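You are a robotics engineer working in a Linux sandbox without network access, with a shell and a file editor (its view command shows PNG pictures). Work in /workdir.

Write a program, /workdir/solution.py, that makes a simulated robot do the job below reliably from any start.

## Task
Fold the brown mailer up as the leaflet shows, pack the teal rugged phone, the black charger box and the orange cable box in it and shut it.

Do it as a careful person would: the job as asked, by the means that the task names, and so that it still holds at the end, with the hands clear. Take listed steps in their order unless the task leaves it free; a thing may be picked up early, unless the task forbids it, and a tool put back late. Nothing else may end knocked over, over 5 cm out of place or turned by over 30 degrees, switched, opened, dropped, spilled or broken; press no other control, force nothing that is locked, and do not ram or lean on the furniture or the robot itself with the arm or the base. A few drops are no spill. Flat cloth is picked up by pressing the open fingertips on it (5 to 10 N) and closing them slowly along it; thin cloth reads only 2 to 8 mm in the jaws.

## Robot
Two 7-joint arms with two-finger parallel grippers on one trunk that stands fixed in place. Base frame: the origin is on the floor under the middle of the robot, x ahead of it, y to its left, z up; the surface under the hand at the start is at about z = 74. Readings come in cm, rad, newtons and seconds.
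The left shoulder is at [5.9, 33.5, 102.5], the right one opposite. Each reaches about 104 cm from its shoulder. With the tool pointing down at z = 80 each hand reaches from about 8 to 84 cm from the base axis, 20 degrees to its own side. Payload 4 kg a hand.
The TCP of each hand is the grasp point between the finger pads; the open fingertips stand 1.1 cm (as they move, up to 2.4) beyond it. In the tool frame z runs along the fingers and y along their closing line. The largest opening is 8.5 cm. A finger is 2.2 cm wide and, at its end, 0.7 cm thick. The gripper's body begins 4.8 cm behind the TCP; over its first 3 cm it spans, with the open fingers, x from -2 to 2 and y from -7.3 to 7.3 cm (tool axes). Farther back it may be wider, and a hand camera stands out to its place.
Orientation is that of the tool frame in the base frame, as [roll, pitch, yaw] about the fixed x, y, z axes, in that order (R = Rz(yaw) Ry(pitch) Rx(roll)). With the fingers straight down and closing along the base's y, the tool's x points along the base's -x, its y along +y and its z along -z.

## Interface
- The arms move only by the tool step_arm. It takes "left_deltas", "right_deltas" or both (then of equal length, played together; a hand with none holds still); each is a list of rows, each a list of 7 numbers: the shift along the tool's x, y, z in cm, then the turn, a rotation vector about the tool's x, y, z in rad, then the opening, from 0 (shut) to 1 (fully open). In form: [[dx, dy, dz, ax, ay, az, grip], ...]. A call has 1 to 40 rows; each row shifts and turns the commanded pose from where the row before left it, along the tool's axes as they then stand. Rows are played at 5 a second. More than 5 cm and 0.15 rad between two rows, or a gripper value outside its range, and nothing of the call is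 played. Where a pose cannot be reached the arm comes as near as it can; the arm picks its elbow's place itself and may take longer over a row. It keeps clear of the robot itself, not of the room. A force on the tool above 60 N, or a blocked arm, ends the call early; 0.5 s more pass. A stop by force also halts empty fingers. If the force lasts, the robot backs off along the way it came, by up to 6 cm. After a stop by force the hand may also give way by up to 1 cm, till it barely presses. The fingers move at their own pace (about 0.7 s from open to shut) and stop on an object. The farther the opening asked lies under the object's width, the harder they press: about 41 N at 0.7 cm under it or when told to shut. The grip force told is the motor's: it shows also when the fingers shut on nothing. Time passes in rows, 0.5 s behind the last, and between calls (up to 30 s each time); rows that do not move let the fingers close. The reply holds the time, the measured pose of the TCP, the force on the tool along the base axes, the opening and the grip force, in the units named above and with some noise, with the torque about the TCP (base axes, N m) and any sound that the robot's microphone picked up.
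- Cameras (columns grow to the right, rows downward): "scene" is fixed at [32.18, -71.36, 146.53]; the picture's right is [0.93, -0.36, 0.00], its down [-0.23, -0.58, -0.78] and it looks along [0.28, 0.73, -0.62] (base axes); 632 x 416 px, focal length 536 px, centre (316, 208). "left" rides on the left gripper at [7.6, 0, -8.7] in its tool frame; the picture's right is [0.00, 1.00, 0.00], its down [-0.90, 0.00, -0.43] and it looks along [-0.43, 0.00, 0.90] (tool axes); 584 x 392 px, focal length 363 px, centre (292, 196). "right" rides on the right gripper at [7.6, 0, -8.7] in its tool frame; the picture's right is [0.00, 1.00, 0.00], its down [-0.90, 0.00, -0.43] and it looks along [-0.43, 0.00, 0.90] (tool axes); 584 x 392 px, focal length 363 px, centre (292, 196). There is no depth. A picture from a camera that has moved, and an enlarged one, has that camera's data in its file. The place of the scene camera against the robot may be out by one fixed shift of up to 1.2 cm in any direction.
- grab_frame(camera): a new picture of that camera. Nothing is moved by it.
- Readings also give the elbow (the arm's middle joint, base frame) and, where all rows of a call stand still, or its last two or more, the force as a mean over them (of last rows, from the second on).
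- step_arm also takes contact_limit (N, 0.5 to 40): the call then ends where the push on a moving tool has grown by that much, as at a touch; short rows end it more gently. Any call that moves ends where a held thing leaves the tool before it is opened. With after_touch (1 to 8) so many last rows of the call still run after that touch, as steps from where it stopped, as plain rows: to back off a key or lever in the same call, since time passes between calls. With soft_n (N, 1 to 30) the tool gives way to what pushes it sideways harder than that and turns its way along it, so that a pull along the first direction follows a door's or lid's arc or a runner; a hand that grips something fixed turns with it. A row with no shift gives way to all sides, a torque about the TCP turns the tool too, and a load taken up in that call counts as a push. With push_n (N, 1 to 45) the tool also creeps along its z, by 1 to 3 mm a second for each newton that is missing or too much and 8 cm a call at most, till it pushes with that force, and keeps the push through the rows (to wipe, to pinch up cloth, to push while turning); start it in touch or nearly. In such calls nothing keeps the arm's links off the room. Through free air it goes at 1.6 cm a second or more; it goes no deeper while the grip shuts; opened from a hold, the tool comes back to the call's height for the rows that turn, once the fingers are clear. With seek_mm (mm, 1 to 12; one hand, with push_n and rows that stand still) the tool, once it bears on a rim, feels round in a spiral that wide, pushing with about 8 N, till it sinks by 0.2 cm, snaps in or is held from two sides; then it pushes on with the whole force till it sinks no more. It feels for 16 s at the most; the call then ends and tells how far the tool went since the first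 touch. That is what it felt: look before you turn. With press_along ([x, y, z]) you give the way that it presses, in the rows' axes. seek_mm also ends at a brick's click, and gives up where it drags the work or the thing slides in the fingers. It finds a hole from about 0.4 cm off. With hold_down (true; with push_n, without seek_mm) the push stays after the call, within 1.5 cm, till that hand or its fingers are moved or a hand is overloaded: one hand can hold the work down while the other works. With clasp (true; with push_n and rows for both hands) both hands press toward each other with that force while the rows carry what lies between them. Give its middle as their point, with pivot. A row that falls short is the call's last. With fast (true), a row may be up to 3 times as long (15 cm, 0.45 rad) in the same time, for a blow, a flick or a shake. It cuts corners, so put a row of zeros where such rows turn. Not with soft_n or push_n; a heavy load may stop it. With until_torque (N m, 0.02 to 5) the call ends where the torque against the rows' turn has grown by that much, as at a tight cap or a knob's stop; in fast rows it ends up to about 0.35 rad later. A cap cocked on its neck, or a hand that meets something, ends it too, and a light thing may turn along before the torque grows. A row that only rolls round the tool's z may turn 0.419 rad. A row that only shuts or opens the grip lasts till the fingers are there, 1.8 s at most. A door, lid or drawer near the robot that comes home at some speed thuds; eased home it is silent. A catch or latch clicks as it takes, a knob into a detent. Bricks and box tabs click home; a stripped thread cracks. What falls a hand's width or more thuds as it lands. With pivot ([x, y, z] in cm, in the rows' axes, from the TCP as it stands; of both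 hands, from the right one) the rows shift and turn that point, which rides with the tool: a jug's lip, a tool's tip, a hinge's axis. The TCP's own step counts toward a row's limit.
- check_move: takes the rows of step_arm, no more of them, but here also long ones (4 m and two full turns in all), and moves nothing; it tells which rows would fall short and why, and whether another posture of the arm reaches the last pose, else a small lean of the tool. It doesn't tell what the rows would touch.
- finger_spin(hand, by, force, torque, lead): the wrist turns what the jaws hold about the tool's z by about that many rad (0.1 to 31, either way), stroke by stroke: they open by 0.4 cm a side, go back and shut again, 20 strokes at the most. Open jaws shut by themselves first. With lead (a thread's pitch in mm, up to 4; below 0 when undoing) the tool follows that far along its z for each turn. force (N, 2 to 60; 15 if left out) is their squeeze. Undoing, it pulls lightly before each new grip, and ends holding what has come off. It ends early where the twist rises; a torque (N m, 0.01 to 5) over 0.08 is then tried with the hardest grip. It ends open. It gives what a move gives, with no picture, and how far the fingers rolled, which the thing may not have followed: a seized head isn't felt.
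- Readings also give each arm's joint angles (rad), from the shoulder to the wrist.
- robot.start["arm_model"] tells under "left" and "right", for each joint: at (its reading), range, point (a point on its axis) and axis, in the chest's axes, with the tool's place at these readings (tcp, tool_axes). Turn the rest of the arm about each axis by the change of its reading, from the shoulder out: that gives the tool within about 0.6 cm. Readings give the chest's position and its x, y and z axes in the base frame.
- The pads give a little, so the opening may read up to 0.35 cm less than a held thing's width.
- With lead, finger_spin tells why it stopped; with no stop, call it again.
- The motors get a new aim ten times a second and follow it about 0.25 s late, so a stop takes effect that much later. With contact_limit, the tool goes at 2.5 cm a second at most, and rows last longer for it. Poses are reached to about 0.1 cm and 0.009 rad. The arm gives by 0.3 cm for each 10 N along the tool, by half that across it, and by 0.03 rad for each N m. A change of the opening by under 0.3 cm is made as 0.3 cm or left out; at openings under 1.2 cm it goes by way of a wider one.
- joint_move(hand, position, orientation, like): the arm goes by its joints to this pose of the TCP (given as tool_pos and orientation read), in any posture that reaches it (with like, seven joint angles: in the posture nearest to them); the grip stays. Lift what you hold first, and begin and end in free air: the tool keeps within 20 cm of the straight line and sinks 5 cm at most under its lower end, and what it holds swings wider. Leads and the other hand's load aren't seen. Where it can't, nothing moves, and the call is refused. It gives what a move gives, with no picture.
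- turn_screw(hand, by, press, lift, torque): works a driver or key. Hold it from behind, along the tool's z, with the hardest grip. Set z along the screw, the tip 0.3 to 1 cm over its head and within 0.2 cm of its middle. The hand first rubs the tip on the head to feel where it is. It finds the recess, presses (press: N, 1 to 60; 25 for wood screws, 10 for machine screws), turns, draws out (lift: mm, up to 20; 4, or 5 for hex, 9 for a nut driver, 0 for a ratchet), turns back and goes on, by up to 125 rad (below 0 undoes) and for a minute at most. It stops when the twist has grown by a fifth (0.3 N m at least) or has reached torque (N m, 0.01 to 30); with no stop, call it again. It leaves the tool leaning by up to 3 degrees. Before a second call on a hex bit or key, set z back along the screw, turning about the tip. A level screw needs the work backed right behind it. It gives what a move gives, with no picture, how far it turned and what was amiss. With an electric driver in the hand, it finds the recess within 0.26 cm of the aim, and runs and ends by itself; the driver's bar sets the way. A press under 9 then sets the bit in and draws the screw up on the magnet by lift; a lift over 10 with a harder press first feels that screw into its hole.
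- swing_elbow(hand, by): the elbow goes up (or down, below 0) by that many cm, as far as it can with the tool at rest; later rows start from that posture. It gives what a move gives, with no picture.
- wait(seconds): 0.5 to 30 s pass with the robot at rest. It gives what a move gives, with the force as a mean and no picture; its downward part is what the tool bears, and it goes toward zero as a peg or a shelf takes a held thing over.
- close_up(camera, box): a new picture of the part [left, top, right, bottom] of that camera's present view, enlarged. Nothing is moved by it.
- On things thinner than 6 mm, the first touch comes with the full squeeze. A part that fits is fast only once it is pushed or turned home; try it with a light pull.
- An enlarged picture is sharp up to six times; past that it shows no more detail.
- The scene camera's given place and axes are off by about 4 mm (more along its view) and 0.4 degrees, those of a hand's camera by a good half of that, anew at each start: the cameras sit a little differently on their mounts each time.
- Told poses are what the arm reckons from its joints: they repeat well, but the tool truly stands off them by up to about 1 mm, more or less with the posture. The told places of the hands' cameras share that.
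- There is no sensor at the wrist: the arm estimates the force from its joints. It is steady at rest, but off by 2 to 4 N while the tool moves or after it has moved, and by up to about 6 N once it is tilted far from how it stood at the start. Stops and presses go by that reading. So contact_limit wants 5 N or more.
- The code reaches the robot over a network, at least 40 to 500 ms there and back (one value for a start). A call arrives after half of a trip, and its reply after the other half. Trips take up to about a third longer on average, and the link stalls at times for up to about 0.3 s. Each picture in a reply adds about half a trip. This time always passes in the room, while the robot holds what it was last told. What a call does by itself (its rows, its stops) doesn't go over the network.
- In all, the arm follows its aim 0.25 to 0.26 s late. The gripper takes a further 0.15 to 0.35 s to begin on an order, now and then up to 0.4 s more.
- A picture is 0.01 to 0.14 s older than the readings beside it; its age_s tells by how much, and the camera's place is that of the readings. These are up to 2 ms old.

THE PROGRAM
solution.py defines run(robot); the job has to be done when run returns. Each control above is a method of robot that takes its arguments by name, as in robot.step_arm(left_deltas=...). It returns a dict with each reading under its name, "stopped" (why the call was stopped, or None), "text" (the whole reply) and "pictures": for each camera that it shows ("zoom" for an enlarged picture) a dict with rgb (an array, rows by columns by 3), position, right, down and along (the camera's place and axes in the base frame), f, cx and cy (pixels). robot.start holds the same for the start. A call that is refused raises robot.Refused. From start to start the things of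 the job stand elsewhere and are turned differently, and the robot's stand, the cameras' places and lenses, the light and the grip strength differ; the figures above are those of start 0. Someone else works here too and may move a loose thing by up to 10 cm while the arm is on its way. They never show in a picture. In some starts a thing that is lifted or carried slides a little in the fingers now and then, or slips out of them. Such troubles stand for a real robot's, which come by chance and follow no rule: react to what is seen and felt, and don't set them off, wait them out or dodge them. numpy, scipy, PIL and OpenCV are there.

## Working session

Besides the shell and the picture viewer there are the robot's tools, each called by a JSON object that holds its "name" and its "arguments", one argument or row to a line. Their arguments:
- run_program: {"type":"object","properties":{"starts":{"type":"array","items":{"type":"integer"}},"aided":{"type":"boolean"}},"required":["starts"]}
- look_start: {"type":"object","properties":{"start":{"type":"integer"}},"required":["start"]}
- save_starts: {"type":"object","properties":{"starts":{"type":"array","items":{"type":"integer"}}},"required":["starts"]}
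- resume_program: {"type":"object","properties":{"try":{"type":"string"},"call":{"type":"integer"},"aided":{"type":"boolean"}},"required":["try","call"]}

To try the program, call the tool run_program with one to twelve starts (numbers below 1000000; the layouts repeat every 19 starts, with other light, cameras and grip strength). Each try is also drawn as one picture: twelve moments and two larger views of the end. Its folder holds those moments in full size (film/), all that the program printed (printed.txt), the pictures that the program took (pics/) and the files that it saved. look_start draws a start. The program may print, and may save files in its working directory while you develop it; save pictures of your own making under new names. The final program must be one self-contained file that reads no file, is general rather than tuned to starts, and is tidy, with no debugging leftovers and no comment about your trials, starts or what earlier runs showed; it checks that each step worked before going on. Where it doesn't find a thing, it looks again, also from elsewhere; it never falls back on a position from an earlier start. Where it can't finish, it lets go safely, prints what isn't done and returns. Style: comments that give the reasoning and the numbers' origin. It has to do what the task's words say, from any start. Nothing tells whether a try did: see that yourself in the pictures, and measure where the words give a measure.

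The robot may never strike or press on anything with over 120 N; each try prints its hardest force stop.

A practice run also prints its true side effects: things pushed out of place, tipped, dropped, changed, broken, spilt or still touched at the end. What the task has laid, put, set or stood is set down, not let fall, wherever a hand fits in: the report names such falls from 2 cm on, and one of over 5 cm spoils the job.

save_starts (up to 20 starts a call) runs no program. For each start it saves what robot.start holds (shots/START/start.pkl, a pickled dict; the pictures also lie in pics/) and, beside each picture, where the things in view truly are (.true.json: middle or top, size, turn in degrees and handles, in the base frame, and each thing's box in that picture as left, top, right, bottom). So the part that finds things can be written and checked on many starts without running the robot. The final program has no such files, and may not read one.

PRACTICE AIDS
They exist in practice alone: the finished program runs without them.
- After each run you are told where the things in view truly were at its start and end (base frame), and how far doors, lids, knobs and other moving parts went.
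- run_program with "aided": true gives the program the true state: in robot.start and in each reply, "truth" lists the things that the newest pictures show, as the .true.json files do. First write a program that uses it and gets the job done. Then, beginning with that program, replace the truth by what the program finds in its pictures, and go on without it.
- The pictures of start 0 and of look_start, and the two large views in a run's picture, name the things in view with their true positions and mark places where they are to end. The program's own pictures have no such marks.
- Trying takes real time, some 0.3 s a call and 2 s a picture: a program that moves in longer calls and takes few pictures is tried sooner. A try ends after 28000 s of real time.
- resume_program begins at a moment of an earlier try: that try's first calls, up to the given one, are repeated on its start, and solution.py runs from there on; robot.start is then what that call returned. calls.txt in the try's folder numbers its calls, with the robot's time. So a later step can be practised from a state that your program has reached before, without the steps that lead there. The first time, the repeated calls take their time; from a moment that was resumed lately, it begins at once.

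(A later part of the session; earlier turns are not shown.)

```bash
cd /workdir; cat > solution.py <<'EOF'
import numpy as np
from scipy.spatial.transform import Rotation as Rot
from PIL import Image
def run(robot):
    S={'r':robot.start}
    def pose(h):
        r=S['r']; return np.array(r[h+'_tool_pos']),Rot.from_euler('xyz',r[h+'_orientation']).as_matrix()
    def go(h,p,R,g=1):
        p0,R0=pose(h); p=np.array(p,float)
        rv=Rot.from_matrix(R0.T@R).as_rotvec()
        n=int(max(np.linalg.norm(p-p0)/4,np.linalg.norm(rv)/.14))+1
        rows=[];Rc=R0
        for i in range(n):
            rows.append(list(Rc.T@(p-p0)/n)+list(rv/n)+[g]); Rc=Rc@Rot.from_rotvec(rv/n).as_matrix()
        S['r']=robot.step_arm(**{h+'_deltas':rows}); print(S['r']['text'], list(S['r'].keys()), list(S['r'].get('pictures',{}).keys()))
    D=np.diag([1.,-1,-1])@Rot.from_euler('z',0).as_matrix()
    D=pose('right')[1]
    go('left',[45,40,110],D)
    go('right',[62,0,100],Rot.from_euler('y',-0.6).as_matrix()@D)
    for b in ([0,0,584,392],[100,0,300,134],[280,0,480,134],[100,100,300,234],[280,100,480,234],[100,200,300,334],[280,200,480,334]):
        r=robot.close_up(camera='right',box=b); print(r['text'],r.keys(),{k:(v['rgb'].shape,v['f'],v['cx'],v['cy']) for k,v in r['pictures'].items()})
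    go('right',[55,0,115],Rot.from_euler('y',0.44).as_matrix()@D)
    r=robot.grab_frame(camera='right'); print(r['text'])
    r=robot.grab_frame(camera='scene')
    print(robot.check_move(right_deltas=[[0,0,10,0,0,0,1],[80,0,0,0,0,0,1]]))
    print(dir(robot))
EOF
```

```text
(no output)
```

{"name": "run_program", "arguments": {
  "starts": [0],
  "aided": true
}}

```text
start 0: the program ran to its end; ended at 7 s after 13 calls; force stops 0; side effects: none; picture: runs/002_start0/film.png
truly, at the start (base frame, cm): brown mailer middle [48.4, 2.3, 74.1], turned -109.0 degrees; teal rugged phone middle [77.9, 25.4, 74.8], turned 133.0 degrees; brown mailer inside top [48.8, 2.2, 74.3], turned -109.0 degrees; black charger box middle [59.0, -28.4, 75.3], turned 136.0 degrees; orange cable box middle [76.9, -34.6, 74.9], turned 169.0 degrees; brown mailer left inner wall middle [54.9, 21.1, 74.1], turned to 0.0 degrees (shut 90.0, open 0.0); brown mailer left wall top middle [53.8, 17.9, 74.1], turned to -0.0 degrees (shut 90.0, open 0.0); brown mailer left outer wall middle [52.7, 14.6, 74.1], turned to -0.0 degrees (shut 90.0, open 0.0); brown mailer left front ear middle [43.9, 16.7, 74.1], turned to -0.0 degrees (shut 90.0, open 0.0); brown mailer left back ear middle [60.8, 10.9, 74.1], turned to 0.0 degrees (shut 90.0, open 0.0); brown mailer right inner wall middle [41.9, -16.5, 74.1], turned to 0.0 degrees (shut 90.0, open 0.0); brown mailer right back ear middle [52.9, -12.0, 74.1], turned to -0.0 degrees (shut 90.0, open 0.0); brown mailer right wall top middle [43.0, -13.3, 74.1], turned to 0.0 degrees (shut 90.0, open 0.0); brown mailer right outer wall middle [44.1, -10.0, 74.1], turned to -0.0 degrees (shut 90.0, open 0.0); brown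 mailer front wall middle [39.9, 5.3, 74.1], turned to 0.0 degrees (shut 90.0, open 0.0); brown mailer right lid wing middle [61.8, -14.0, 74.1], turned to 0.0 degrees (shut 90.0, open 0.0)
truly, at the end (base frame, cm): brown mailer middle [48.4, 2.3, 74.1], turned -109.0 degrees; teal rugged phone middle [77.9, 25.4, 74.8], turned 133.0 degrees; brown mailer inside top [48.8, 2.2, 74.3], turned -109.0 degrees; black charger box middle [59.0, -28.4, 75.3], turned 136.0 degrees; orange cable box middle [76.9, -34.6, 74.9], turned 169.0 degrees; brown mailer back wall middle [57.0, -0.6, 74.1], turned to -0.0 degrees (shut 90.0, open 0.0); brown mailer lid middle [65.4, -3.6, 74.1], turned to -0.0 degrees (shut 90.0, open 0.0); blue usb cable middle [45.1, 47.5, 74.2]; brown mailer left back ear middle [60.8, 10.9, 74.1], turned to 0.0 degrees (shut 90.0, open 0.0); blue narrow plug middle [53.2, 45.3, 74.4], turned -90.0 degrees; brown mailer right back ear middle [52.9, -12.0, 74.1], turned to -0.0 degrees (shut 90.0, open 0.0); brown mailer left lid wing middle [69.0, 6.8, 74.1], turned to 0.0 degrees (shut 90.0, open 0.0); blue wide plug middle [53.2, 49.7, 74.4], turned -90.0 degrees; brown mailer right lid wing middle [61.8, -14.0, 74.1], turned to 0.0 degrees (shut 90.0, open 0.0); brown mailer left outer wall middle [52.7, 14.6, 74.1], turned to -0.0 degrees (shut 90.0, open 0.0); brown mailer right outer wall middle [44.1, -10.0, 74.1], turned to -0.0 degrees (shut 90.0, open 0.0)
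truly, parts that move: brown mailer left inner wall turns from 90 (shut) to 0 (open) degrees: 0 at the start, 0 to 0 on the way, 0 at the end; brown mailer left wall top turns from 90 (shut) to 0 (open) degrees: -0 at the start, -0 to -0 on the way, -0 at the end; brown mailer left outer wall turns from 90 (shut) to 0 (open) degrees: -0 at the start, -0 to -0 on the way, -0 at the end; brown mailer left front ear turns from 90 (shut) to 0 (open) degrees: -0 at the start, -0 to -0 on the way, -0 at the end; brown mailer left back ear turns from 90 (shut) to 0 (open) degrees: 0 at the start, 0 to 0 on the way, 0 at the end; brown mailer right inner wall turns from 90 (shut) to 0 (open) degrees: 0 at the start, 0 to 0 on the way, 0 at the end; brown mailer right back ear turns from 90 (shut) to 0 (open) degrees: -0 at the start, -0 to -0 on the way, -0 at the end; brown mailer right wall top turns from 90 (shut) to 0 (open) degrees: 0 at the start, 0 to 0 on the way, 0 at the end
wn mailer back wall', 'centre': [57.0, -0.6, 74.1], 'moves': 'turns', 'axis': [-0.33, -0.94, 0.0], 'pivot': [54.0, 0.4, 74.1], 'now': -0.0, 'shut_open': [90.0, 0.0]}, {'name': 'brown mailer lid', 'centre': [65.4, -3.6, 74.1], 'moves': 'turns', 'axis': [-0.33, -0.94, 0.0], 'pivot': [59.9, -1.7, 74.1], 'now': -0.0, 'shut_open': [90.0, 0.0]}, {'name': 'blue usb cable', 'centre': [45.1, 47.5, 74.2], 'corners': [[40.5, 49.2, 74.2], [40.4, 45.9, 74.2], [51.4, 45.3, 74.4], [51.1, 49.7, 74.4]], 'top_z': 74.4}, {'name': 'brown mailer left back ear', 'centre': [60.8, 10.9, 74.1], 'handles': [[61.1, 12.9, 74.1]], 'moves': 'turns', 'axis': [0.94, -0.33, 0.0], 'pivot': [60.1, 8.3, 74.1], 'now': 0.0, 'shut_open': [90.0, 0.0]}, {'name': 'blue narrow plug', 'centre': [53.2, 45.3, 74.4], 'size': [1.2, 0.8, 3.8], 'yaw':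 -90.0, 'tilt': 90, 'foot_top_z': [74.0, 74.8]}, {'name': 'brown mailer right back ear', 'centre': [52.9, -12.0, 74.1], 'handles': [[51.8, -13.9, 74.1]], 'moves': 'turns', 'axis': [-0.94, 0.33, 0.0], 'pivot': [53.9, -9.6, 74.1], 'now': -0.0, 'shut_open': [90.0, 0.0]}, {'name': 'brown mailer left lid wing', 'centre': [69.0, 6.8, 74.1], 'handles': [[70.9, 8.6, 74.1]], 'moves': 'turns', 'axis': [0.94, -0.33, 0.0], 'pivot': [68.0, 4.7, 74.1], 'now': 0.0, 'shut_open': [90.0, 0.0]}, {'name': 'blue wide plug', 'centre': [53.2, 49.7, 74.4], 'size': [1.6, 0.9, 4.4], 'yaw': -90.0, 'tilt': 90, 'foot_top_z': [74.0, 74.9]}, {'name': 'brown mailer right lid wing', 'centre': [61.8, -14.0, 74.1], 'handles': [[62.2, -16.5, 74.1]], 'moves': 'turns', 'axis': [-0.94, 0.33, 0.0], 'pivot': [62.3, -11.7, 74.1], 'now': 0.0, 'shut_open': [90.0, 0.0]}, {'name': 'brown mailer left outer wall', 'centre': [52.7, 14.6, 74.1], 'moves': 'turns', 'axis': [0.94, -0.33, 0.0], 'pivot': [51.6, 11.6, 74.1], 'now': -0.0, 'shut_open': [90.0, 0.0]}, {'name': 'brown mailer right outer wall', 'centre': [44.1, -10.0, 74.1], 'moves': 'turns', 'axis': [-0.94, 0.33, 0.0], 'pivot': [45.2, -7.0, 74.1], 'now': -0.0, 'shut_open': [90.0, 0.0]}], 'pictures': {}}
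['Refused', '__class__', '__delattr__', '__dict__', '__dir__', '__doc__', '__eq__', '__firstlineno__', '__format__', '__ge__', '__getattr__', '__getattribute__', '__getstate__', '__gt__', '__hash__', '__init__', '__init_subclass__', '__le__', '__lt__', '__module__', '__ne__', '__new__', '__reduce__', '__reduce_ex__', '__repr__', '__setattr__', '__sizeof__', '__static_attributes__', '__str__', '__subclasshook__', '__weakref__', '_answer', '_n', 'start']
```

```bash
cd /workdir; ls -R runs/002_start0; cat runs/002_start0/calls.txt | cut -c1-200; cut -c1-400 runs/002_start0/printed.txt | head -120
```

```text
runs/002_start0:
calls.txt
film
film.png
pics
printed.txt
solution.py

runs/002_start0/film:
00_0s.png
01_0s.png
02_7s.png
03_7s.png
04_7s.png
05_7s.png
06_7s.png
07_7s.png
08_7s.png
09_7s.png
10_7s.png
11_7s.png

runs/002_start0/pics:
000_left.json
000_left.png
000_right.json
000_right.png
000_scene.json
000_scene.png
003_zoom.json
003_zoom.png
004_zoom.json
004_zoom.png
005_zoom.json
005_zoom.png
006_zoom.json
006_zoom.png
007_zoom.json
007_zoom.png
008_zoom.json
008_zoom.png
009_zoom.json
009_zoom.png
012_right.json
012_right.png
013_scene.json
013_scene.png
1 2.0 s step_arm
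2 4.0 s step_arm
3 4.0 s close_up
4 4.2 s close_up
5 4.3 s close_up
6 4.4 s close_up
7 4.5 s close_up
8 4.7 s close_up
9 4.8 s close_up
10 7.0 s step_arm
11 7.0 s grab_frame
12 7.2 s grab_frame
13 7.3 s check_move
t: 2.0
left_tool_pos: [44.95, 39.97, 110.05]
left_orientation: [-3.14, 0.002, -3.139]
left_ft_force: [1.0, -0.1, 0.0]
left_moment: [0.08, 0.09, 0.05]
left_gripper_width: 8.52
left_finger_force: 0.0
left_joint angles: [-0.86, 0.319, -0.949, 1.438, 0.257, 1.513, 3.061]
left_elbow: [13.7, 43.2, 142.61]
right_tool_pos: [49.87, -21.63, 104.31]
right_orientation: [3.14, 0.002, 3.142]
right_ft_force: [0.8, -0.5, -0.6]
right_moment: [0.09, 0.11, -0.07]
right_gripper_width: 8.52
right_finger_force: 0.1
right_joint angles: [-0.386, 0.567, -1.094, 1.408, 0.501, 1.463, 2.449]
right_elbow: [26.2, -42.1, 138.31]
left joints allow a turn about the tool's z of: [0.698, -6.283]
chest position: [0.0, -0.01, 102.48]
chest axes: [[1.0, 0.0001, 0.0], [-0.0001, 1.0, 0.0], [0.0, 0.0, 1.0]] ['stopped', 'text', 't', 'left_tool_pos', 'left_orientation', 'left_ft_force', 'left_moment', 'left_gripper_width', 'left_finger_force', 'left_joint angles', 'left_elbow', 'right_tool_pos', 'right_orientation', 'right_ft_force', 'right_moment', 'right_gripper_width', 'right_finger_force', 'right_joint angles', 'right_elbow', "l
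t: 4.0
left_tool_pos: [44.97, 39.95, 110.04]
left_orientation: [3.141, -0.002, -3.14]
left_ft_force: [0.9, -0.3, 0.0]
left_moment: [0.15, 0.11, 0.06]
left_gripper_width: 8.52
left_finger_force: 0.1
left_joint angles: [-0.855, 0.321, -0.948, 1.436, 0.258, 1.517, 3.06]
left_elbow: [13.8, 43.19, 142.6]
right_tool_pos: [62.01, 0.01, 100.04]
right_orientation: [-3.14, 0.599, 3.141]
right_ft_force: [0.3, -2.0, -2.1]
right_moment: [0.24, -0.28, 0.28]
right_gripper_width: 8.52
right_finger_force: 0.1
right_joint angles: [0.284, 0.672, -0.75, 1.415, 1.089, 1.021, 1.785]
right_elbow: [31.0, -26.4, 135.7]
right joints allow a turn about the tool's z of: [6.283, -1.396]
chest position: [0.0, -0.01, 102.48]
chest axes: [[1.0, 0.0, 0.0], [0.0, 1.0, 0.0], [0.0, 0.0, 1.0]] ['stopped', 'text', 't', 'left_tool_pos', 'left_orientation', 'left_ft_force', 'left_moment', 'left_gripper_width', 'left_finger_force', 'left_joint angles', 'left_elbow', 'right_tool_pos', 'right_orientation', 'right_ft_force', 'right_moment', 'right_gripper_width', 'right_finger_force', 'right_joint angles', 'right_elbow', "right jo
1.00 times; it has an f, cx and cy of its own dict_keys(['stopped', 'text', '1.00 times; it has an f, cx and cy of its own', 'truth', 'pictures']) {'zoom': ((392, 584, 3), 363.3, 292.0, 196.0)}
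2.92 times; it has an f, cx and cy of its own dict_keys(['stopped', 'text', '2.92 times; it has an f, cx and cy of its own', 'truth', 'pictures']) {'zoom': ((392, 584, 3), 1060.8, 560.6, 572.3)}
2.92 times; it has an f, cx and cy of its own dict_keys(['stopped', 'text', '2.92 times; it has an f, cx and cy of its own', 'truth', 'pictures']) {'zoom': ((392, 584, 3), 1060.8, 35.0, 572.3)}
2.92 times; it has an f, cx and cy of its own dict_keys(['stopped', 'text', '2.92 times; it has an f, cx and cy of its own', 'truth', 'pictures']) {'zoom': ((392, 584, 3), 1060.8, 560.6, 280.7)}
2.92 times; it has an f, cx and cy of its own dict_keys(['stopped', 'text', '2.92 times; it has an f, cx and cy of its own', 'truth', 'pictures']) {'zoom': ((392, 584, 3), 1060.8, 35.0, 280.7)}
2.92 times; it has an f, cx and cy of its own dict_keys(['stopped', 'text', '2.92 times; it has an f, cx and cy of its own', 'truth', 'pictures']) {'zoom': ((392, 584, 3), 1060.8, 560.6, -11.3)}
2.92 times; it has an f, cx and cy of its own dict_keys(['stopped', 'text', '2.92 times; it has an f, cx and cy of its own', 'truth', 'pictures']) {'zoom': ((392, 584, 3), 1060.8, 35.0, -11.3)}
t: 7.0
left_tool_pos: [44.96, 39.97, 110.05]
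left_orientation: [3.141, 0.0, -3.14]
left_ft_force: [0.7, -0.4, 0.2]
left_moment: [0.16, 0.09, 0.04]
left_gripper_width: 8.52
left_finger_force: 0.0
left_joint angles: [-0.857, 0.321, -0.948, 1.436, 0.258, 1.517, 3.06]
left_elbow: [13.8, 43.19, 142.6]
right_tool_pos: [57.51, -0.07, 109.48]
right_orientation: [3.14, -0.052, 3.14]
right_ft_force: [-0.2, -1.7, -1.0]
right_moment: [0.24, 0.03, 0.04]
right_gripper_width: 8.52
right_finger_force: 0.0
right_joint angles: [0.494, 0.965, -0.651, 0.206, 0.546, 2.049, 2.492]
right_elbow: [36.6, -17.31, 126.81]
right hand out of reach, approached as far as the arm can: row 6 (row 6: joint 6 at its end (1 is at the shoulder); short by 1.9 cm and 0.122 rad)
right joints allow a turn about the tool's z of: [5.585, -0.524]
chest position: [0.0, -0.01, 102.48]
chest axes: [[1.0, 0.0, 0.0], [0.0, 1.0, 0.0], [0.0, 0.0, 1.0]] ['stopped', 'text', 't', 'left_tool_pos', 'left_orientation', 'left_ft_force', 'left_moment', 'left_gripper_width', 'left_finger_force', 'left_joint angles', 'left_elbow', 'right_tool_pos', 'right_orientation', 'right_ft_force', 'right_moment', 'right_gripper_width', 'right_finger_force', 'right_joint angles', 'right_elbow', 'right ha
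taken
{'stopped': None, 'text': "right hand would fall short: row 2 (row 2: the arm would meet the robot's body; short by 29.5 cm and 0.0 rad; another posture of the arm reaches the last pose)", 'right hand would fall short': "row 2 (row 2: the arm would meet the robot's body; short by 29.5 cm and 0.0 rad; another posture of the arm reaches the last pose)", 'truth': [{'name': 'brown mailer', 'centre': [
['Refused', '__class__', '__delattr__', '__dict__', '__dir__', '__doc__', '__eq__', '__firstlineno__', '__format__', '__ge__', '__getattr__', '__getattribute__', '__getstate__', '__gt__', '__hash__', '__init__', '__init_subclass__', '__le__', '__lt__', '__module__', '__ne__', '__new__', '__reduce__', '__reduce_ex__', '__repr__', '__setattr__', '__sizeof__', '__static_attributes__', '__str__', '__s
```

```bash
cd /workdir; cat > mont.py <<'EOF'
import sys
from PIL import Image, ImageDraw
def mont(files,out,cols=3,scale=1):
    ims=[Image.open(f).convert('RGB') for f in files]
    w=int(max(i.width for i in ims)*scale);h=int(max(i.height for i in ims)*scale)
    W=Image.new('RGB',(w*cols,h*((len(ims)+cols-1)//cols)))
    for k,(im,f) in enumerate(zip(ims,files)):
        im=im.resize((int(im.width*scale),int(im.height*scale)),Image.LANCZOS)
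        ImageDraw.Draw(im).text((3,3),f.split('/')[-1],fill=(255,0,0))
        W.paste(im,((k%cols)*w,(k//cols)*h))
    W.save(out)
if __name__=='__main__':
    mont(sys.argv[3:],'/tmp/m.png',int(sys.argv[1]),float(sys.argv[2]))
EOF
python3 mont.py 3 1 runs/002_start0/pics/00[3-9]_zoom.png runs/002_start0/pics/01*.png
```

```text
(no output)
```

View /tmp/m.png

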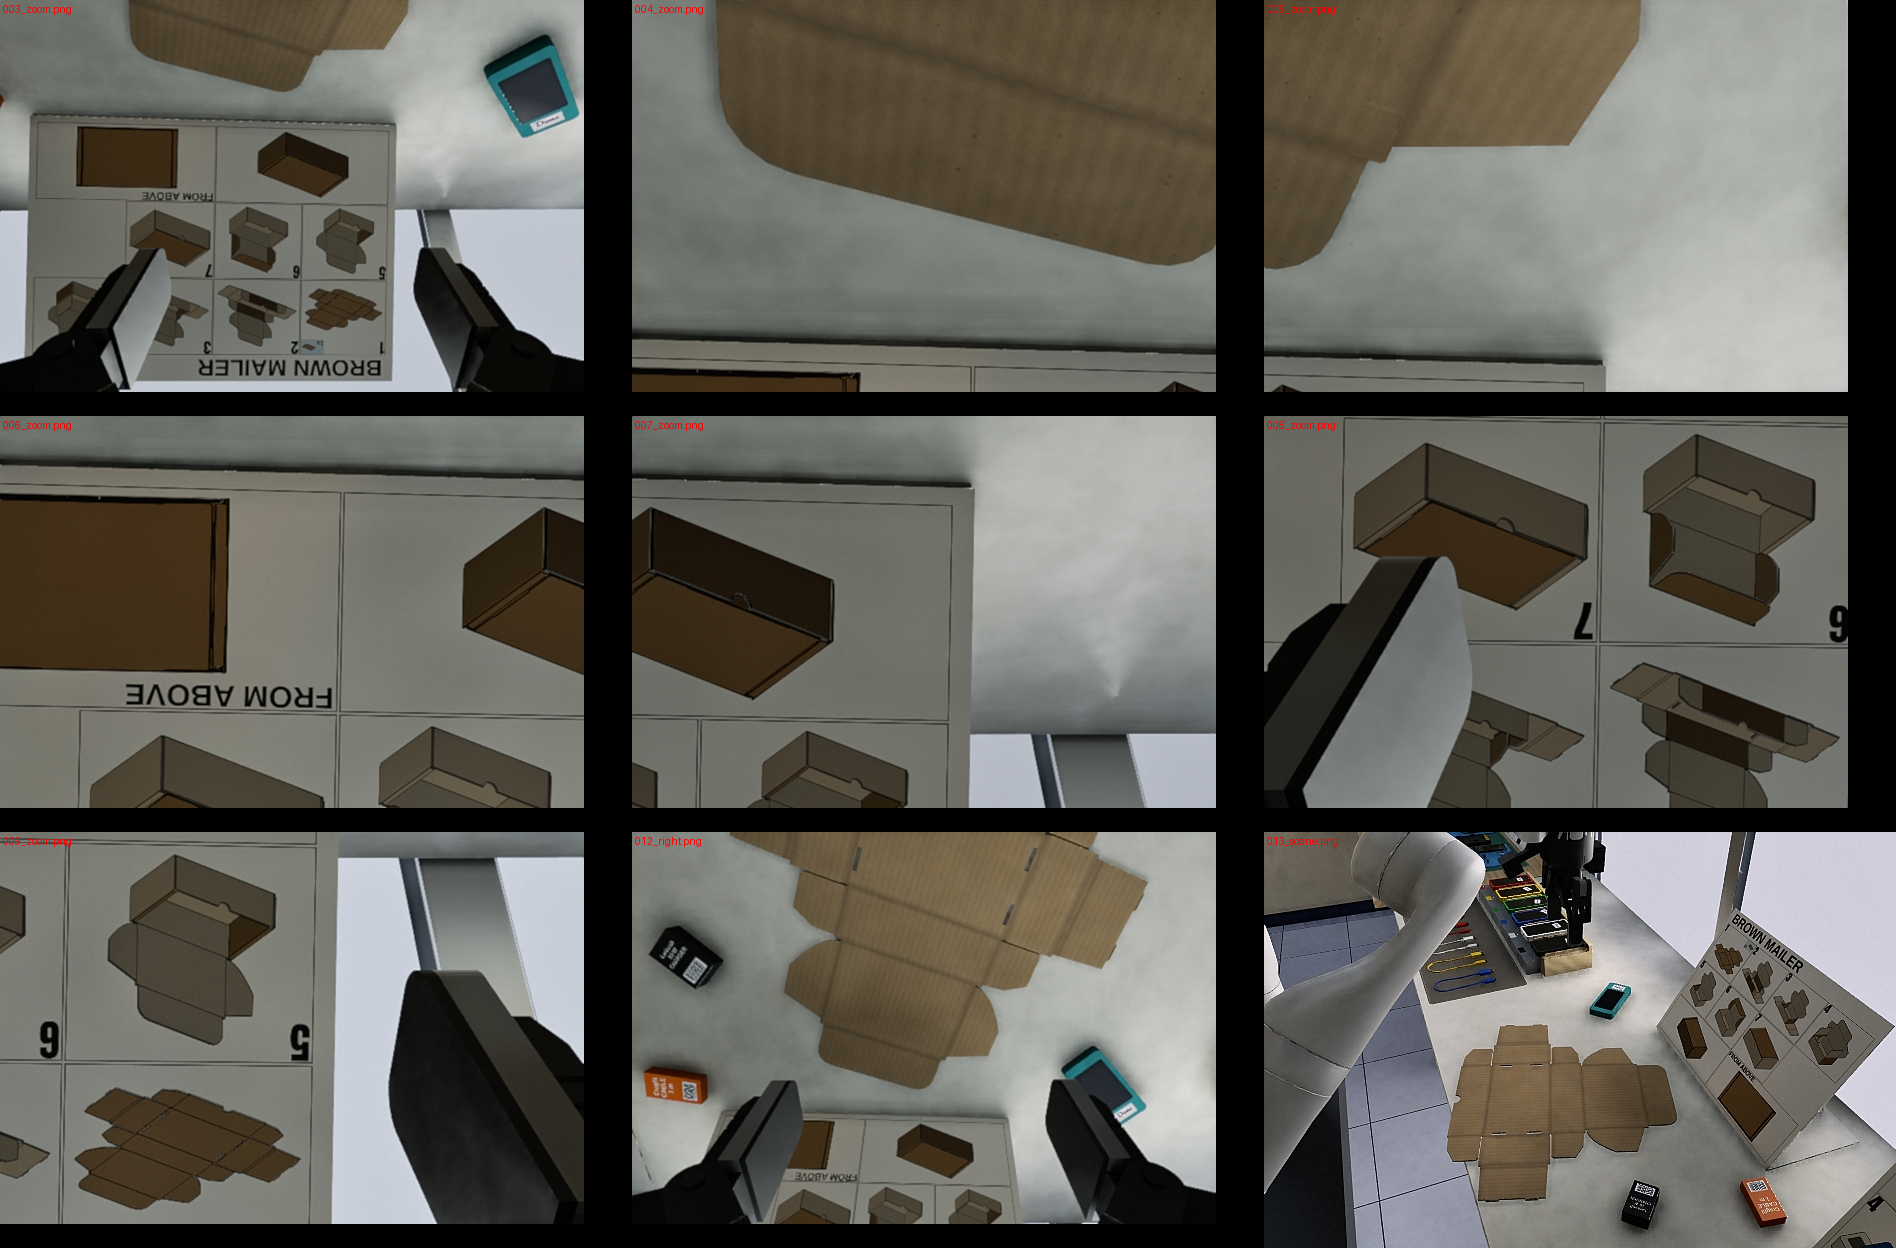

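```bash
cd /workdir; cat > solution.py <<'EOF'
import numpy as np
from scipy.spatial.transform import Rotation as Rot
from PIL import Image
def run(robot):
    S={'r':robot.start}
    def pose(h):
        r=S['r']; return np.array(r[h+'_tool_pos']),Rot.from_euler('xyz',r[h+'_orientation']).as_matrix()
    def go(h,p,R,g=1):
        p0,R0=pose(h); p=np.array(p,float)
        rv=Rot.from_matrix(R0.T@R).as_rotvec()
        n=int(max(np.linalg.norm(p-p0)/4,np.linalg.norm(rv)/.14))+1
        rows=[];Rc=R0
        for i in range(n):
            rows.append(list(Rc.T@(p-p0)/n)+list(rv/n)+[g]); Rc=Rc@Rot.from_rotvec(rv/n).as_matrix()
        S['r']=robot.step_arm(**{h+'_deltas':rows}); print([k for k in S['r'] if 'reach' in k])
    D=pose('right')[1]
    go('left',[45,40,110],D)
    go('right',[62,0,108],Rot.from_euler('y',-0.9).as_matrix()@D)
    robot.grab_frame(camera='right')
    for b in ([0,100,200,234],[100,100,300,234],[220,100,420,234],[0,180,200,314],[100,180,300,314],[220,180,420,314]):
        r=robot.close_up(camera='right',box=b)
    for p in ([52,3,100],[52,-12,100],[56,16,100],[66,-4,100]):
        go('right',p,Rot.from_euler('y',0.0).as_matrix()@D)
        r=robot.grab_frame(camera='right')
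    for p in ([44,3,92],[38,-12,92],[48,16,92],[62,-3,92]):
        go('right',p,Rot.from_euler('y',0.0).as_matrix()@D)
        r=robot.grab_frame(camera='right')
    go('right',[45,-35,105],D)
    for b in ([170,180,310,280],[170,280,310,380],[280,180,420,280],[280,250,420,350]):
        r=robot.close_up(camera='scene',box=b)
EOF
```

```text
(no output)
```

{"name": "run_program", "arguments": {
  "starts": [0]
}}

```text
start 0: the program ran to its end; ended at 26 s after 30 calls; force stops 0; side effects: none; picture: runs/003_start0/film.png
truly, at the start (base frame, cm): brown mailer middle [48.4, 2.3, 74.1], turned -109.0 degrees; teal rugged phone middle [77.9, 25.4, 74.8], turned 133.0 degrees; brown mailer inside top [48.8, 2.2, 74.3], turned -109.0 degrees; black charger box middle [59.0, -28.4, 75.3], turned 136.0 degrees; orange cable box middle [76.9, -34.6, 74.9], turned 169.0 degrees; brown mailer left inner wall middle [54.9, 21.1, 74.1], turned to 0.0 degrees (shut 90.0, open 0.0); brown mailer left wall top middle [53.8, 17.9, 74.1], turned to -0.0 degrees (shut 90.0, open 0.0); brown mailer left outer wall middle [52.7, 14.6, 74.1], turned to -0.0 degrees (shut 90.0, open 0.0); brown mailer left front ear middle [43.9, 16.7, 74.1], turned to -0.0 degrees (shut 90.0, open 0.0); brown mailer left back ear middle [60.8, 10.9, 74.1], turned to 0.0 degrees (shut 90.0, open 0.0); brown mailer right inner wall middle [41.9, -16.5, 74.1], turned to 0.0 degrees (shut 90.0, open 0.0); brown mailer right back ear middle [52.9, -12.0, 74.1], turned to -0.0 degrees (shut 90.0, open 0.0); brown mailer right wall top middle [43.0, -13.3, 74.1], turned to 0.0 degrees (shut 90.0, open 0.0); brown mailer right outer wall middle [44.1, -10.0, 74.1],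 turned to -0.0 degrees (shut 90.0, open 0.0); brown mailer front wall middle [39.9, 5.3, 74.1], turned to 0.0 degrees (shut 90.0, open 0.0); brown mailer right lid wing middle [61.8, -14.0, 74.1], turned to 0.0 degrees (shut 90.0, open 0.0)
truly, at the end (base frame, cm): brown mailer middle [48.4, 2.3, 74.1], turned -109.0 degrees; teal rugged phone middle [77.9, 25.4, 74.8], turned 133.0 degrees; brown mailer inside top [48.8, 2.2, 74.3], turned -109.0 degrees; black charger box middle [59.0, -28.4, 75.3], turned 136.0 degrees; orange cable box middle [76.9, -34.6, 74.9], turned 169.0 degrees; brown mailer right inner wall middle [41.9, -16.5, 74.1], turned to 0.0 degrees (shut 90.0, open 0.0); blue usb cable middle [45.1, 47.5, 74.2]; blue narrow plug middle [53.2, 45.3, 74.4], turned -90.0 degrees; brown mailer right wall top middle [43.0, -13.3, 74.1], turned to 0.0 degrees (shut 90.0, open 0.0); blue wide plug middle [53.2, 49.7, 74.4], turned -90.0 degrees; powerbank lid middle [46.0, -60.0, 75.2], turned -87.0 degrees; brown mailer right back ear middle [52.9, -12.0, 74.1], turned to -0.0 degrees (shut 90.0, open 0.0); yellow narrow plug middle [53.2, 55.1, 74.4], turned -90.0 degrees; yellow usb cable middle [45.1, 57.3, 74.2]; brown mailer right outer wall middle [44.1, -10.0, 74.1], turned to -0.0 degrees (shut 90.0, open 0.0); powerbank middle [57.0, -62.0, 75.5], turned -90.0 degrees
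truly, parts that move: brown mailer left inner wall turns from 90 (shut) to 0 (open) degrees: 0 at the start, 0 to 0 on the way, 0 at the end; brown mailer left wall top turns from 90 (shut) to 0 (open) degrees: -0 at the start, -0 to -0 on the way, -0 at the end; brown mailer left outer wall turns from 90 (shut) to 0 (open) degrees: -0 at the start, -0 to -0 on the way, -0 at the end; brown mailer left front ear turns from 90 (shut) to 0 (open) degrees: -0 at the start, -0 to -0 on the way, -0 at the end; brown mailer left back ear turns from 90 (shut) to 0 (open) degrees: 0 at the start, 0 to 0 on the way, 0 at the end; brown mailer right inner wall turns from 90 (shut) to 0 (open) degrees: 0 at the start, 0 to 0 on the way, 0 at the end; brown mailer right back ear turns from 90 (shut) to 0 (open) degrees: -0 at the start, -0 to -0 on the way, -0 at the end; brown mailer right wall top turns from 90 (shut) to 0 (open) degrees: 0 at the start, 0 to 0 on the way, 0 at the end
[]
[]
[]
[]
['right hand out of reach, approached as far as the arm can']
[]
[]
[]
[]
[]
[]
```

```bash
cd /workdir; ls runs/003_start0/pics/*.png; python3 - <<'EOF'
from PIL import Image
import glob
fs=sorted(glob.glob('runs/003_start0/pics/00[4-9]_zoom.png'))
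W=Image.new('RGB',(584*3,392*2))
for k,f in enumerate(fs): W.paste(Image.open(f).rotate(180).point(lambda v:min(255,v*1.8)),((2-k%3)*584,(1-k//3)*392))
W.save('/tmp/m.png')
EOF
```

```text
runs/003_start0/pics/000_left.png
runs/003_start0/pics/000_right.png
runs/003_start0/pics/000_scene.png
runs/003_start0/pics/003_right.png
runs/003_start0/pics/004_zoom.png
runs/003_start0/pics/005_zoom.png
runs/003_start0/pics/006_zoom.png
runs/003_start0/pics/007_zoom.png
runs/003_start0/pics/008_zoom.png
runs/003_start0/pics/009_zoom.png
runs/003_start0/pics/012_right.png
runs/003_start0/pics/014_right.png
runs/003_start0/pics/017_right.png
runs/003_start0/pics/019_right.png
runs/003_start0/pics/021_right.png
runs/003_start0/pics/024_right.png
runs/003_start0/pics/026_right.png
runs/003_start0/pics/028_right.png
runs/003_start0/pics/031_zoom.png
runs/003_start0/pics/032_zoom.png
runs/003_start0/pics/033_zoom.png
runs/003_start0/pics/034_zoom.png
```

View /tmp/m.png

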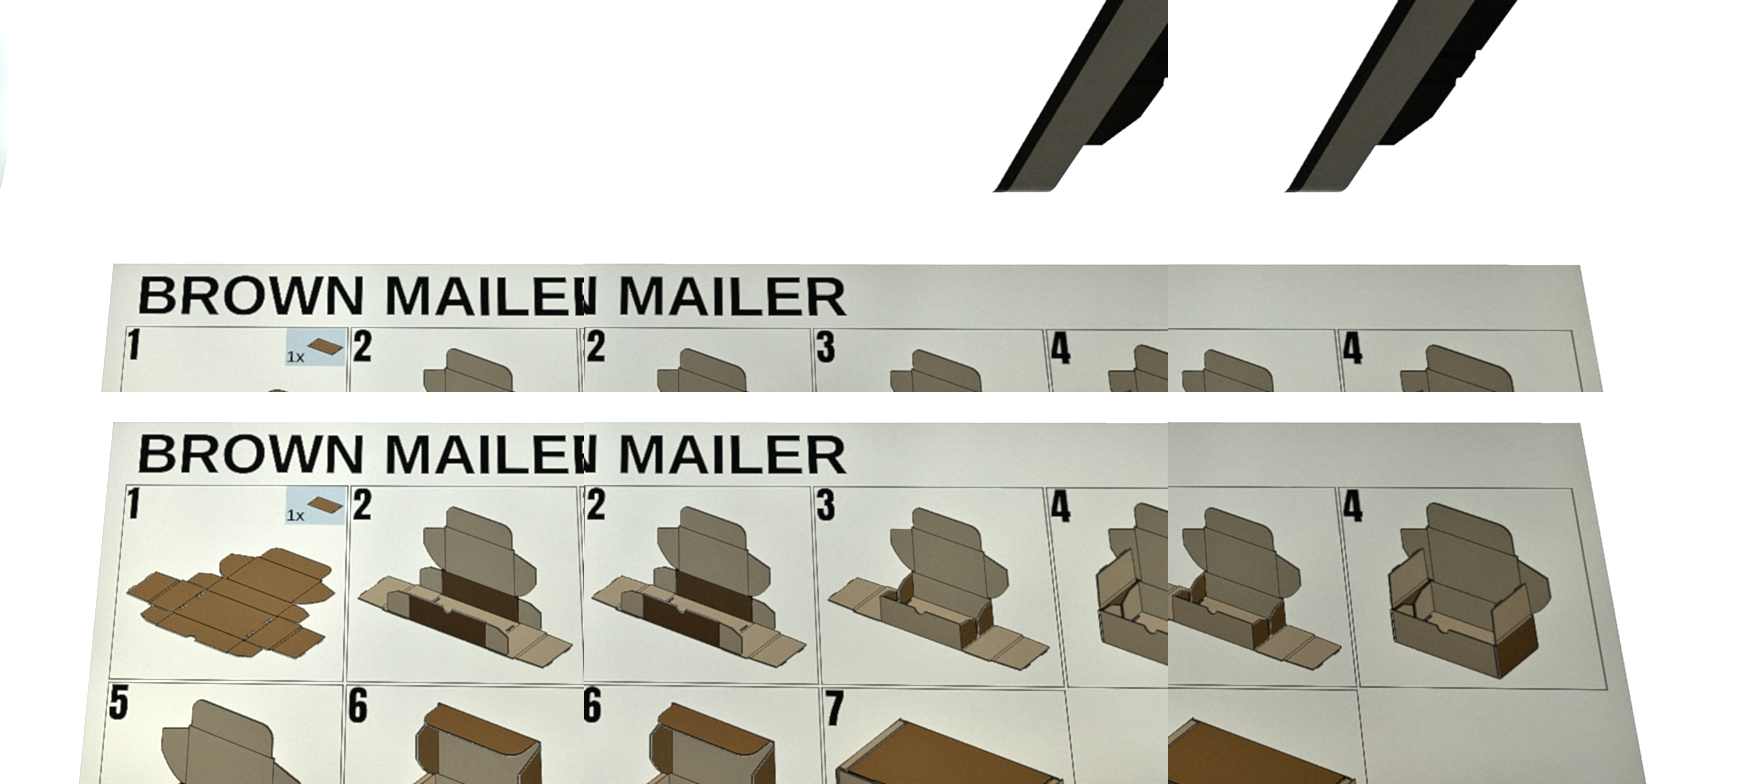

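```bash
cd /workdir; cat runs/003_start0/pics/012_right.json; cat > ortho.py <<'EOF'
import json,numpy as np,cv2,sys
from PIL import Image
def load(f):
    c=json.load(open(f.replace('.png','.json'))); c={k:np.array(v) for k,v in c.items()}; c['rgb']=np.array(Image.open(f).convert('RGB')); return c
def proj(c,P):
    d=P-c['position']; z=d@c['along']
    return c['cx']+c['f']*(d@c['right'])/z, c['cy']+c['f']*(d@c['down'])/z
def ortho(c,o,yaw,xr,yr,s,z=74.3):
    xs=np.arange(xr[0],xr[1],1/s); ys=np.arange(yr[1],yr[0],-1/s)
    X,Y=np.meshgrid(xs,ys); a=np.radians(yaw)
    P=np.stack([o[0]+X*np.cos(a)-Y*np.sin(a),o[1]+X*np.sin(a)+Y*np.cos(a),X*0+z],-1)
    u,v=proj(c,P)
    return cv2.remap(c['rgb'],(u-.5).astype('f4'),(v-.5).astype('f4'),cv2.INTER_CUBIC)
def grid(im,xr,yr,s):
    im=im.copy()
    for x in range(int(np.ceil(xr[0])),int(xr[1])+1):
        u=int((x-xr[0])*s); cv2.line(im,(u,0),(u,8),(255,0,0),1)
        if x%2==0: cv2.putText(im,str(x),(u-6,20),0,.35,(255,0,0))
        for y in range(int(np.ceil(yr[0])),int(yr[1])+1):
            v=int((yr[1]-y)*s); cv2.circle(im,(u,v),1 if (x%5 or y%5) else 2,(255,0,0),-1)
    for y in range(int(np.ceil(yr[0])),int(yr[1])+1):
        v=int((yr[1]-y)*s)
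        if y%2==0: cv2.putText(im,str(y),(2,v+4),0,.35,(255,0,0))
    return im
if __name__=='__main__':
    L=[]
    for n,xr,yr in (('026',(-25,-3),(-14,14)),('028',(-16,16),(8,32))):
        c=load(f'runs/003_start0/pics/{n}_right.png')
        im=grid(ortho(c,(48.4,2.3),-109.1,xr,yr,32),xr,yr,32); L.append(im)
    h=max(i.shape[0] for i in L)
    Image.fromarray(np.hstack([np.pad(i,((0,h-i.shape[0]),(0,0),(0,0))) for i in L])).save('/tmp/m.png')
EOF
python3 ortho.py
```

```text
{"position": [44.38, 2.85, 108.6], "right": [-0.0064, 1.0, 0.0031], "down": [0.9014, 0.0045, 0.433], "along": [0.4329, 0.0055, -0.9014], "f": 363.3, "cx": 292.0, "cy": 196.0, "age_s": 0.028}
```

View /tmp/m.png

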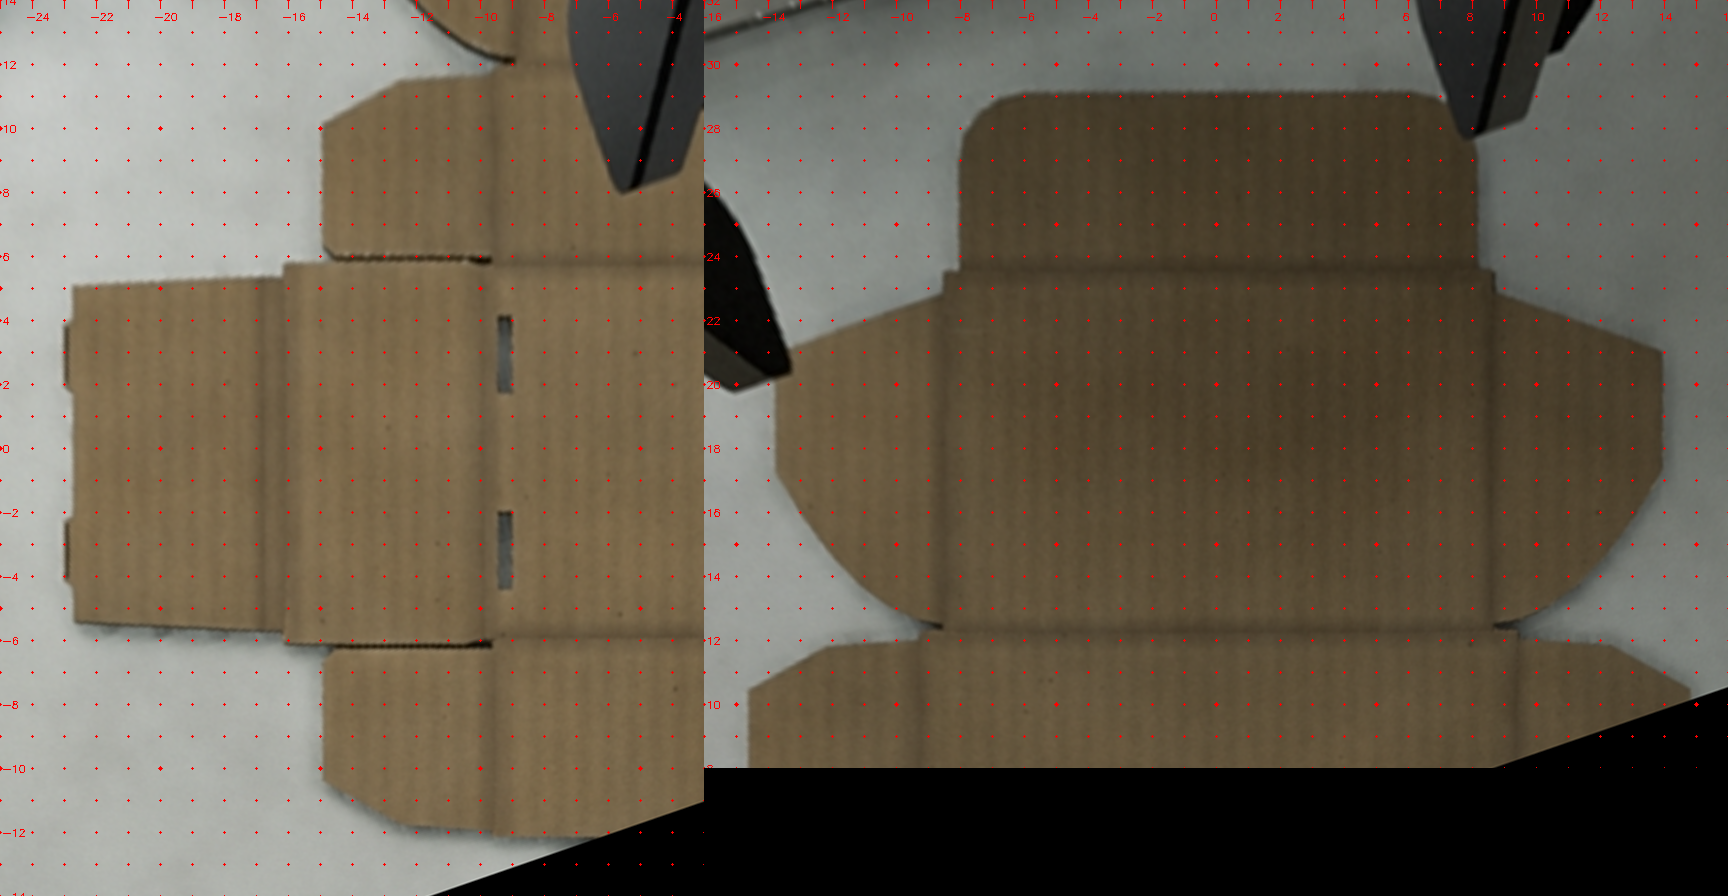

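```bash
mkdir -p /workdir/dev; cd /workdir/dev; cat > lib.py <<'EOF'
import numpy as np, cv2
from scipy.spatial.transform import Rotation as Rot
np.set_printoptions(precision=2,suppress=True,linewidth=200)
A=lambda *v: np.array(v,float)
def unit(v):
    v=np.asarray(v,float); return v/np.linalg.norm(v)
def rot(axis,deg): return Rot.from_rotvec(unit(axis)*np.radians(deg)).as_matrix()
def ori(z,x):
    z=unit(z); x=np.asarray(x,float); x=unit(x-z*(x@z)); return np.column_stack([x,np.cross(z,x),z])
def reach(g):
    return 2.4-5.7+np.sqrt(5.7**2-(g*8.5/2-0.63)**2)
SH={'left inner wall':'Li','left wall top':'Lt','left outer wall':'Lo','right inner wall':'Ri','right wall top':'Rt','right outer wall':'Ro','front wall':'F','back wall':'B','lid':'lid','tuck flap':'tuck','left front ear':'Lfe','left back ear':'Lbe','right front ear':'Rfe','right back ear':'Rbe','left lid wing':'Lw','right lid wing':'Rw'}
class Bot:
    def __init__(s,robot):
        s.robot=robot; s.r=robot.start; s.cmd={}; s.g={}; s.n=0
        for h in('left','right'): s.sync(h); s.g[h]=min(1,max(0,s.r[h+'_gripper_width']/8.5))
        s.o=A(0,0,74); s.M=np.eye(3); s.T={}; s.take(s.r)
    def take(s,r):
        s.fresh=set()
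        for t in r.get('truth',[]): s.T[t['name']]=t; s.fresh.add(t['name'])
    def frame(s,x,y,yaw): s.o=A(x,y,74); s.M=rot((0,0,1),yaw)
    def true_frame(s):
        t=s.T['brown mailer']; s.frame(t['centre'][0],t['centre'][1],t['yaw'])
    def meas(s,h): return A(*s.r[h+'_tool_pos']),Rot.from_euler('xyz',s.r[h+'_orientation']).as_matrix()
    def sync(s,h): s.cmd[h]=s.meas(h)
    def P(s,tip,R,g=0,off=(0,0,0)):
        """pose of TCP in base frame from tip place in mailer frame; off: point in the tool frame relative to the tip middle"""
        Rw=s.M@R
        return (s.o+s.M@A(*tip)-Rw@(A(0,0,reach(g))+A(*off)),Rw,g)
    def tip(s,h,cmd=False):
        p,R=s.cmd[h] if cmd else s.meas(h); return s.M.T@(p+R[:,2]*reach(s.r[h+'_gripper_width']/8.5)-s.o)
    def F(s,h): return s.M.T@A(*s.r[h+'_ft_force'])
    def call(s,name,**k):
        r=getattr(s.robot,name)(**k); s.n+=1; s.take(r)
        if 'left_tool_pos' in r: s.r=r
        return r
    def go(s,left=None,right=None,v=4.5,w=.14,hold=0,**k):
        W={h:(x if isinstance(x,list) else [x]) for h,x in(('left',left),('right',right)) if x is not None}
        m=max(len(x) for x in W.values())
        for h in W: W[h]=W[h]+[W[h][-1]]*(m-len(W[h]))
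        cur={h:s.cmd[h] for h in W}; rows={h:[] for h in W}; poses={h:[] for h in W}
        for i in range(m):
            d={h:(W[h][i][0]-cur[h][0],Rot.from_matrix(cur[h][1].T@W[h][i][1]).as_rotvec()) for h in W}
            n=max(int(max(np.linalg.norm(a)/v,np.linalg.norm(b)/w)-1e-6)+1 for a,b in d.values())
            for h in W:
                p,R=cur[h]; a,b=d[h]
                for j in range(n):
                    rows[h].append([float(x) for x in (*(R.T@a/n),*(b/n),W[h][i][2])]); p=p+a/n; R=R@Rot.from_rotvec(b/n).as_matrix(); poses[h].append((p,R))
                cur[h]=(p,R)
        for h in W:
            rows[h]+=[[0]*6+[rows[h][-1][6]]]*hold; poses[h]+=[poses[h][-1]]*hold
        N=len(next(iter(rows.values())))
        for a in range(0,N,40):
            r=s.call('step_arm',**{h+'_deltas':rows[h][a:a+40] for h in W},**k)
            for h in W: s.cmd[h]=poses[h][min(a+40,N)-1]; s.g[h]=rows[h][min(a+40,N)-1][6]
            notes=[l for l in r['text'].split('\n') if not l.startswith(('t:','left_','right_','chest','left joints','right joints'))]
            if notes: print('   NOTE',s.n,notes)
            if r['stopped'] or 'push_n' in k or any('reach' in l for l in notes):
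                for h in W: s.sync(h)
                if r['stopped']: print('   STOP',s.n,r['stopped']); return False
        return True
    def shift(s,h,d,g=None,**k):
        p,R=s.cmd[h]; return s.go(**{h:(p+s.M@A(*d),R,s.g[h] if g is None else g)},**k)
    def press(s,h,n,rows=3,**k):
        r=s.call('step_arm',**{h+'_deltas':[[0]*6+[s.g[h]]]*rows},push_n=n,**k); s.sync(h); return r
    def rep(s,tag='',hands=('left','right')):
        a=' '.join(f"{v}={s.T['brown mailer '+k]['now']:.0f}" for k,v in SH.items() if 'brown mailer '+k in s.fresh and abs(s.T['brown mailer '+k]['now'])>0.5)
        m=s.T.get('brown mailer')
        mm='' if m is None else f"M{s.M.T@(A(*m['centre'])-s.o)} {m['yaw']:.0f}/{m['tilt']:.0f}"
        print(f"#{s.n} {tag}",*[f"{h[0].upper()}{s.tip(h)} F{np.round(s.F(h),1)}" for h in hands],mm,a)
    def snap(s,pt=(0,0,3),span=40,cam='scene'):
        c=s.robot.start['pictures']['scene'] if not hasattr(s,'scene') else s.scene
        d=s.o+s.M@A(*pt)-c['position']; z=d@c['along']; u=c['cx']+c['f']*(d@c['right'])/z; v=c['cy']+c['f']*(d@c['down'])/z
        w=c['f']*span/z/2; h=w*416/632
        u=np.clip(u,w,632-w); v=np.clip(v,h,416-h)
        return s.call('close_up',camera='scene',box=[int(u-w),int(v-h),int(u+w),int(v+h)])
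EOF
cat > e1.py <<'EOF'
def run(robot):
    b=Bot(robot); b.true_frame(); print(b.o)
    RL=ori((0.3,0,-1),(0,-1,0)); RR=ori((-0.15,0,-1),(0,-1,0))
    b.go(left=b.P((-3,0,6),RL),right=b.P((23.8,0,6),RR)); b.rep()
    b.go(left=b.P((-3,0,.8),RL),right=b.P((23.8,0,.8),RR)); b.rep()
    b.shift('left',(0,0,-1.5),v=.1,contact_limit=6); b.rep('touchL')
    print(b.press('left',12,hold_down=True)['text']); b.rep('press')
    b.shift('right',(0,0,-1.5),v=.1,contact_limit=6); b.rep('touchR')
    for i in range(3): b.shift('right',(0,0,0)); b.rep('still')
    for i in range(3): b.shift('right',(0,0,0.05)); b.rep('up')
    b.snap((15,0,2),30)
    for i in range(6): b.shift('right',(-0.1,0,0)); b.rep('in')
    for i in range(6): b.shift('right',(-0.06,0,0.3)); b.rep('lift')
    b.snap((15,0,2),30)
    for i in range(6): b.shift('right',(-0.4,0,0.5)); b.rep('lift')
    b.snap((15,0,2),30)
EOF
cat > mk.sh <<'EOF'
#!/bin/bash
cd /workdir/dev; cat "$@" > ../solution.py
EOF
chmod +x mk.sh; ./mk.sh lib.py e1.py
```

```text
(no output)
```

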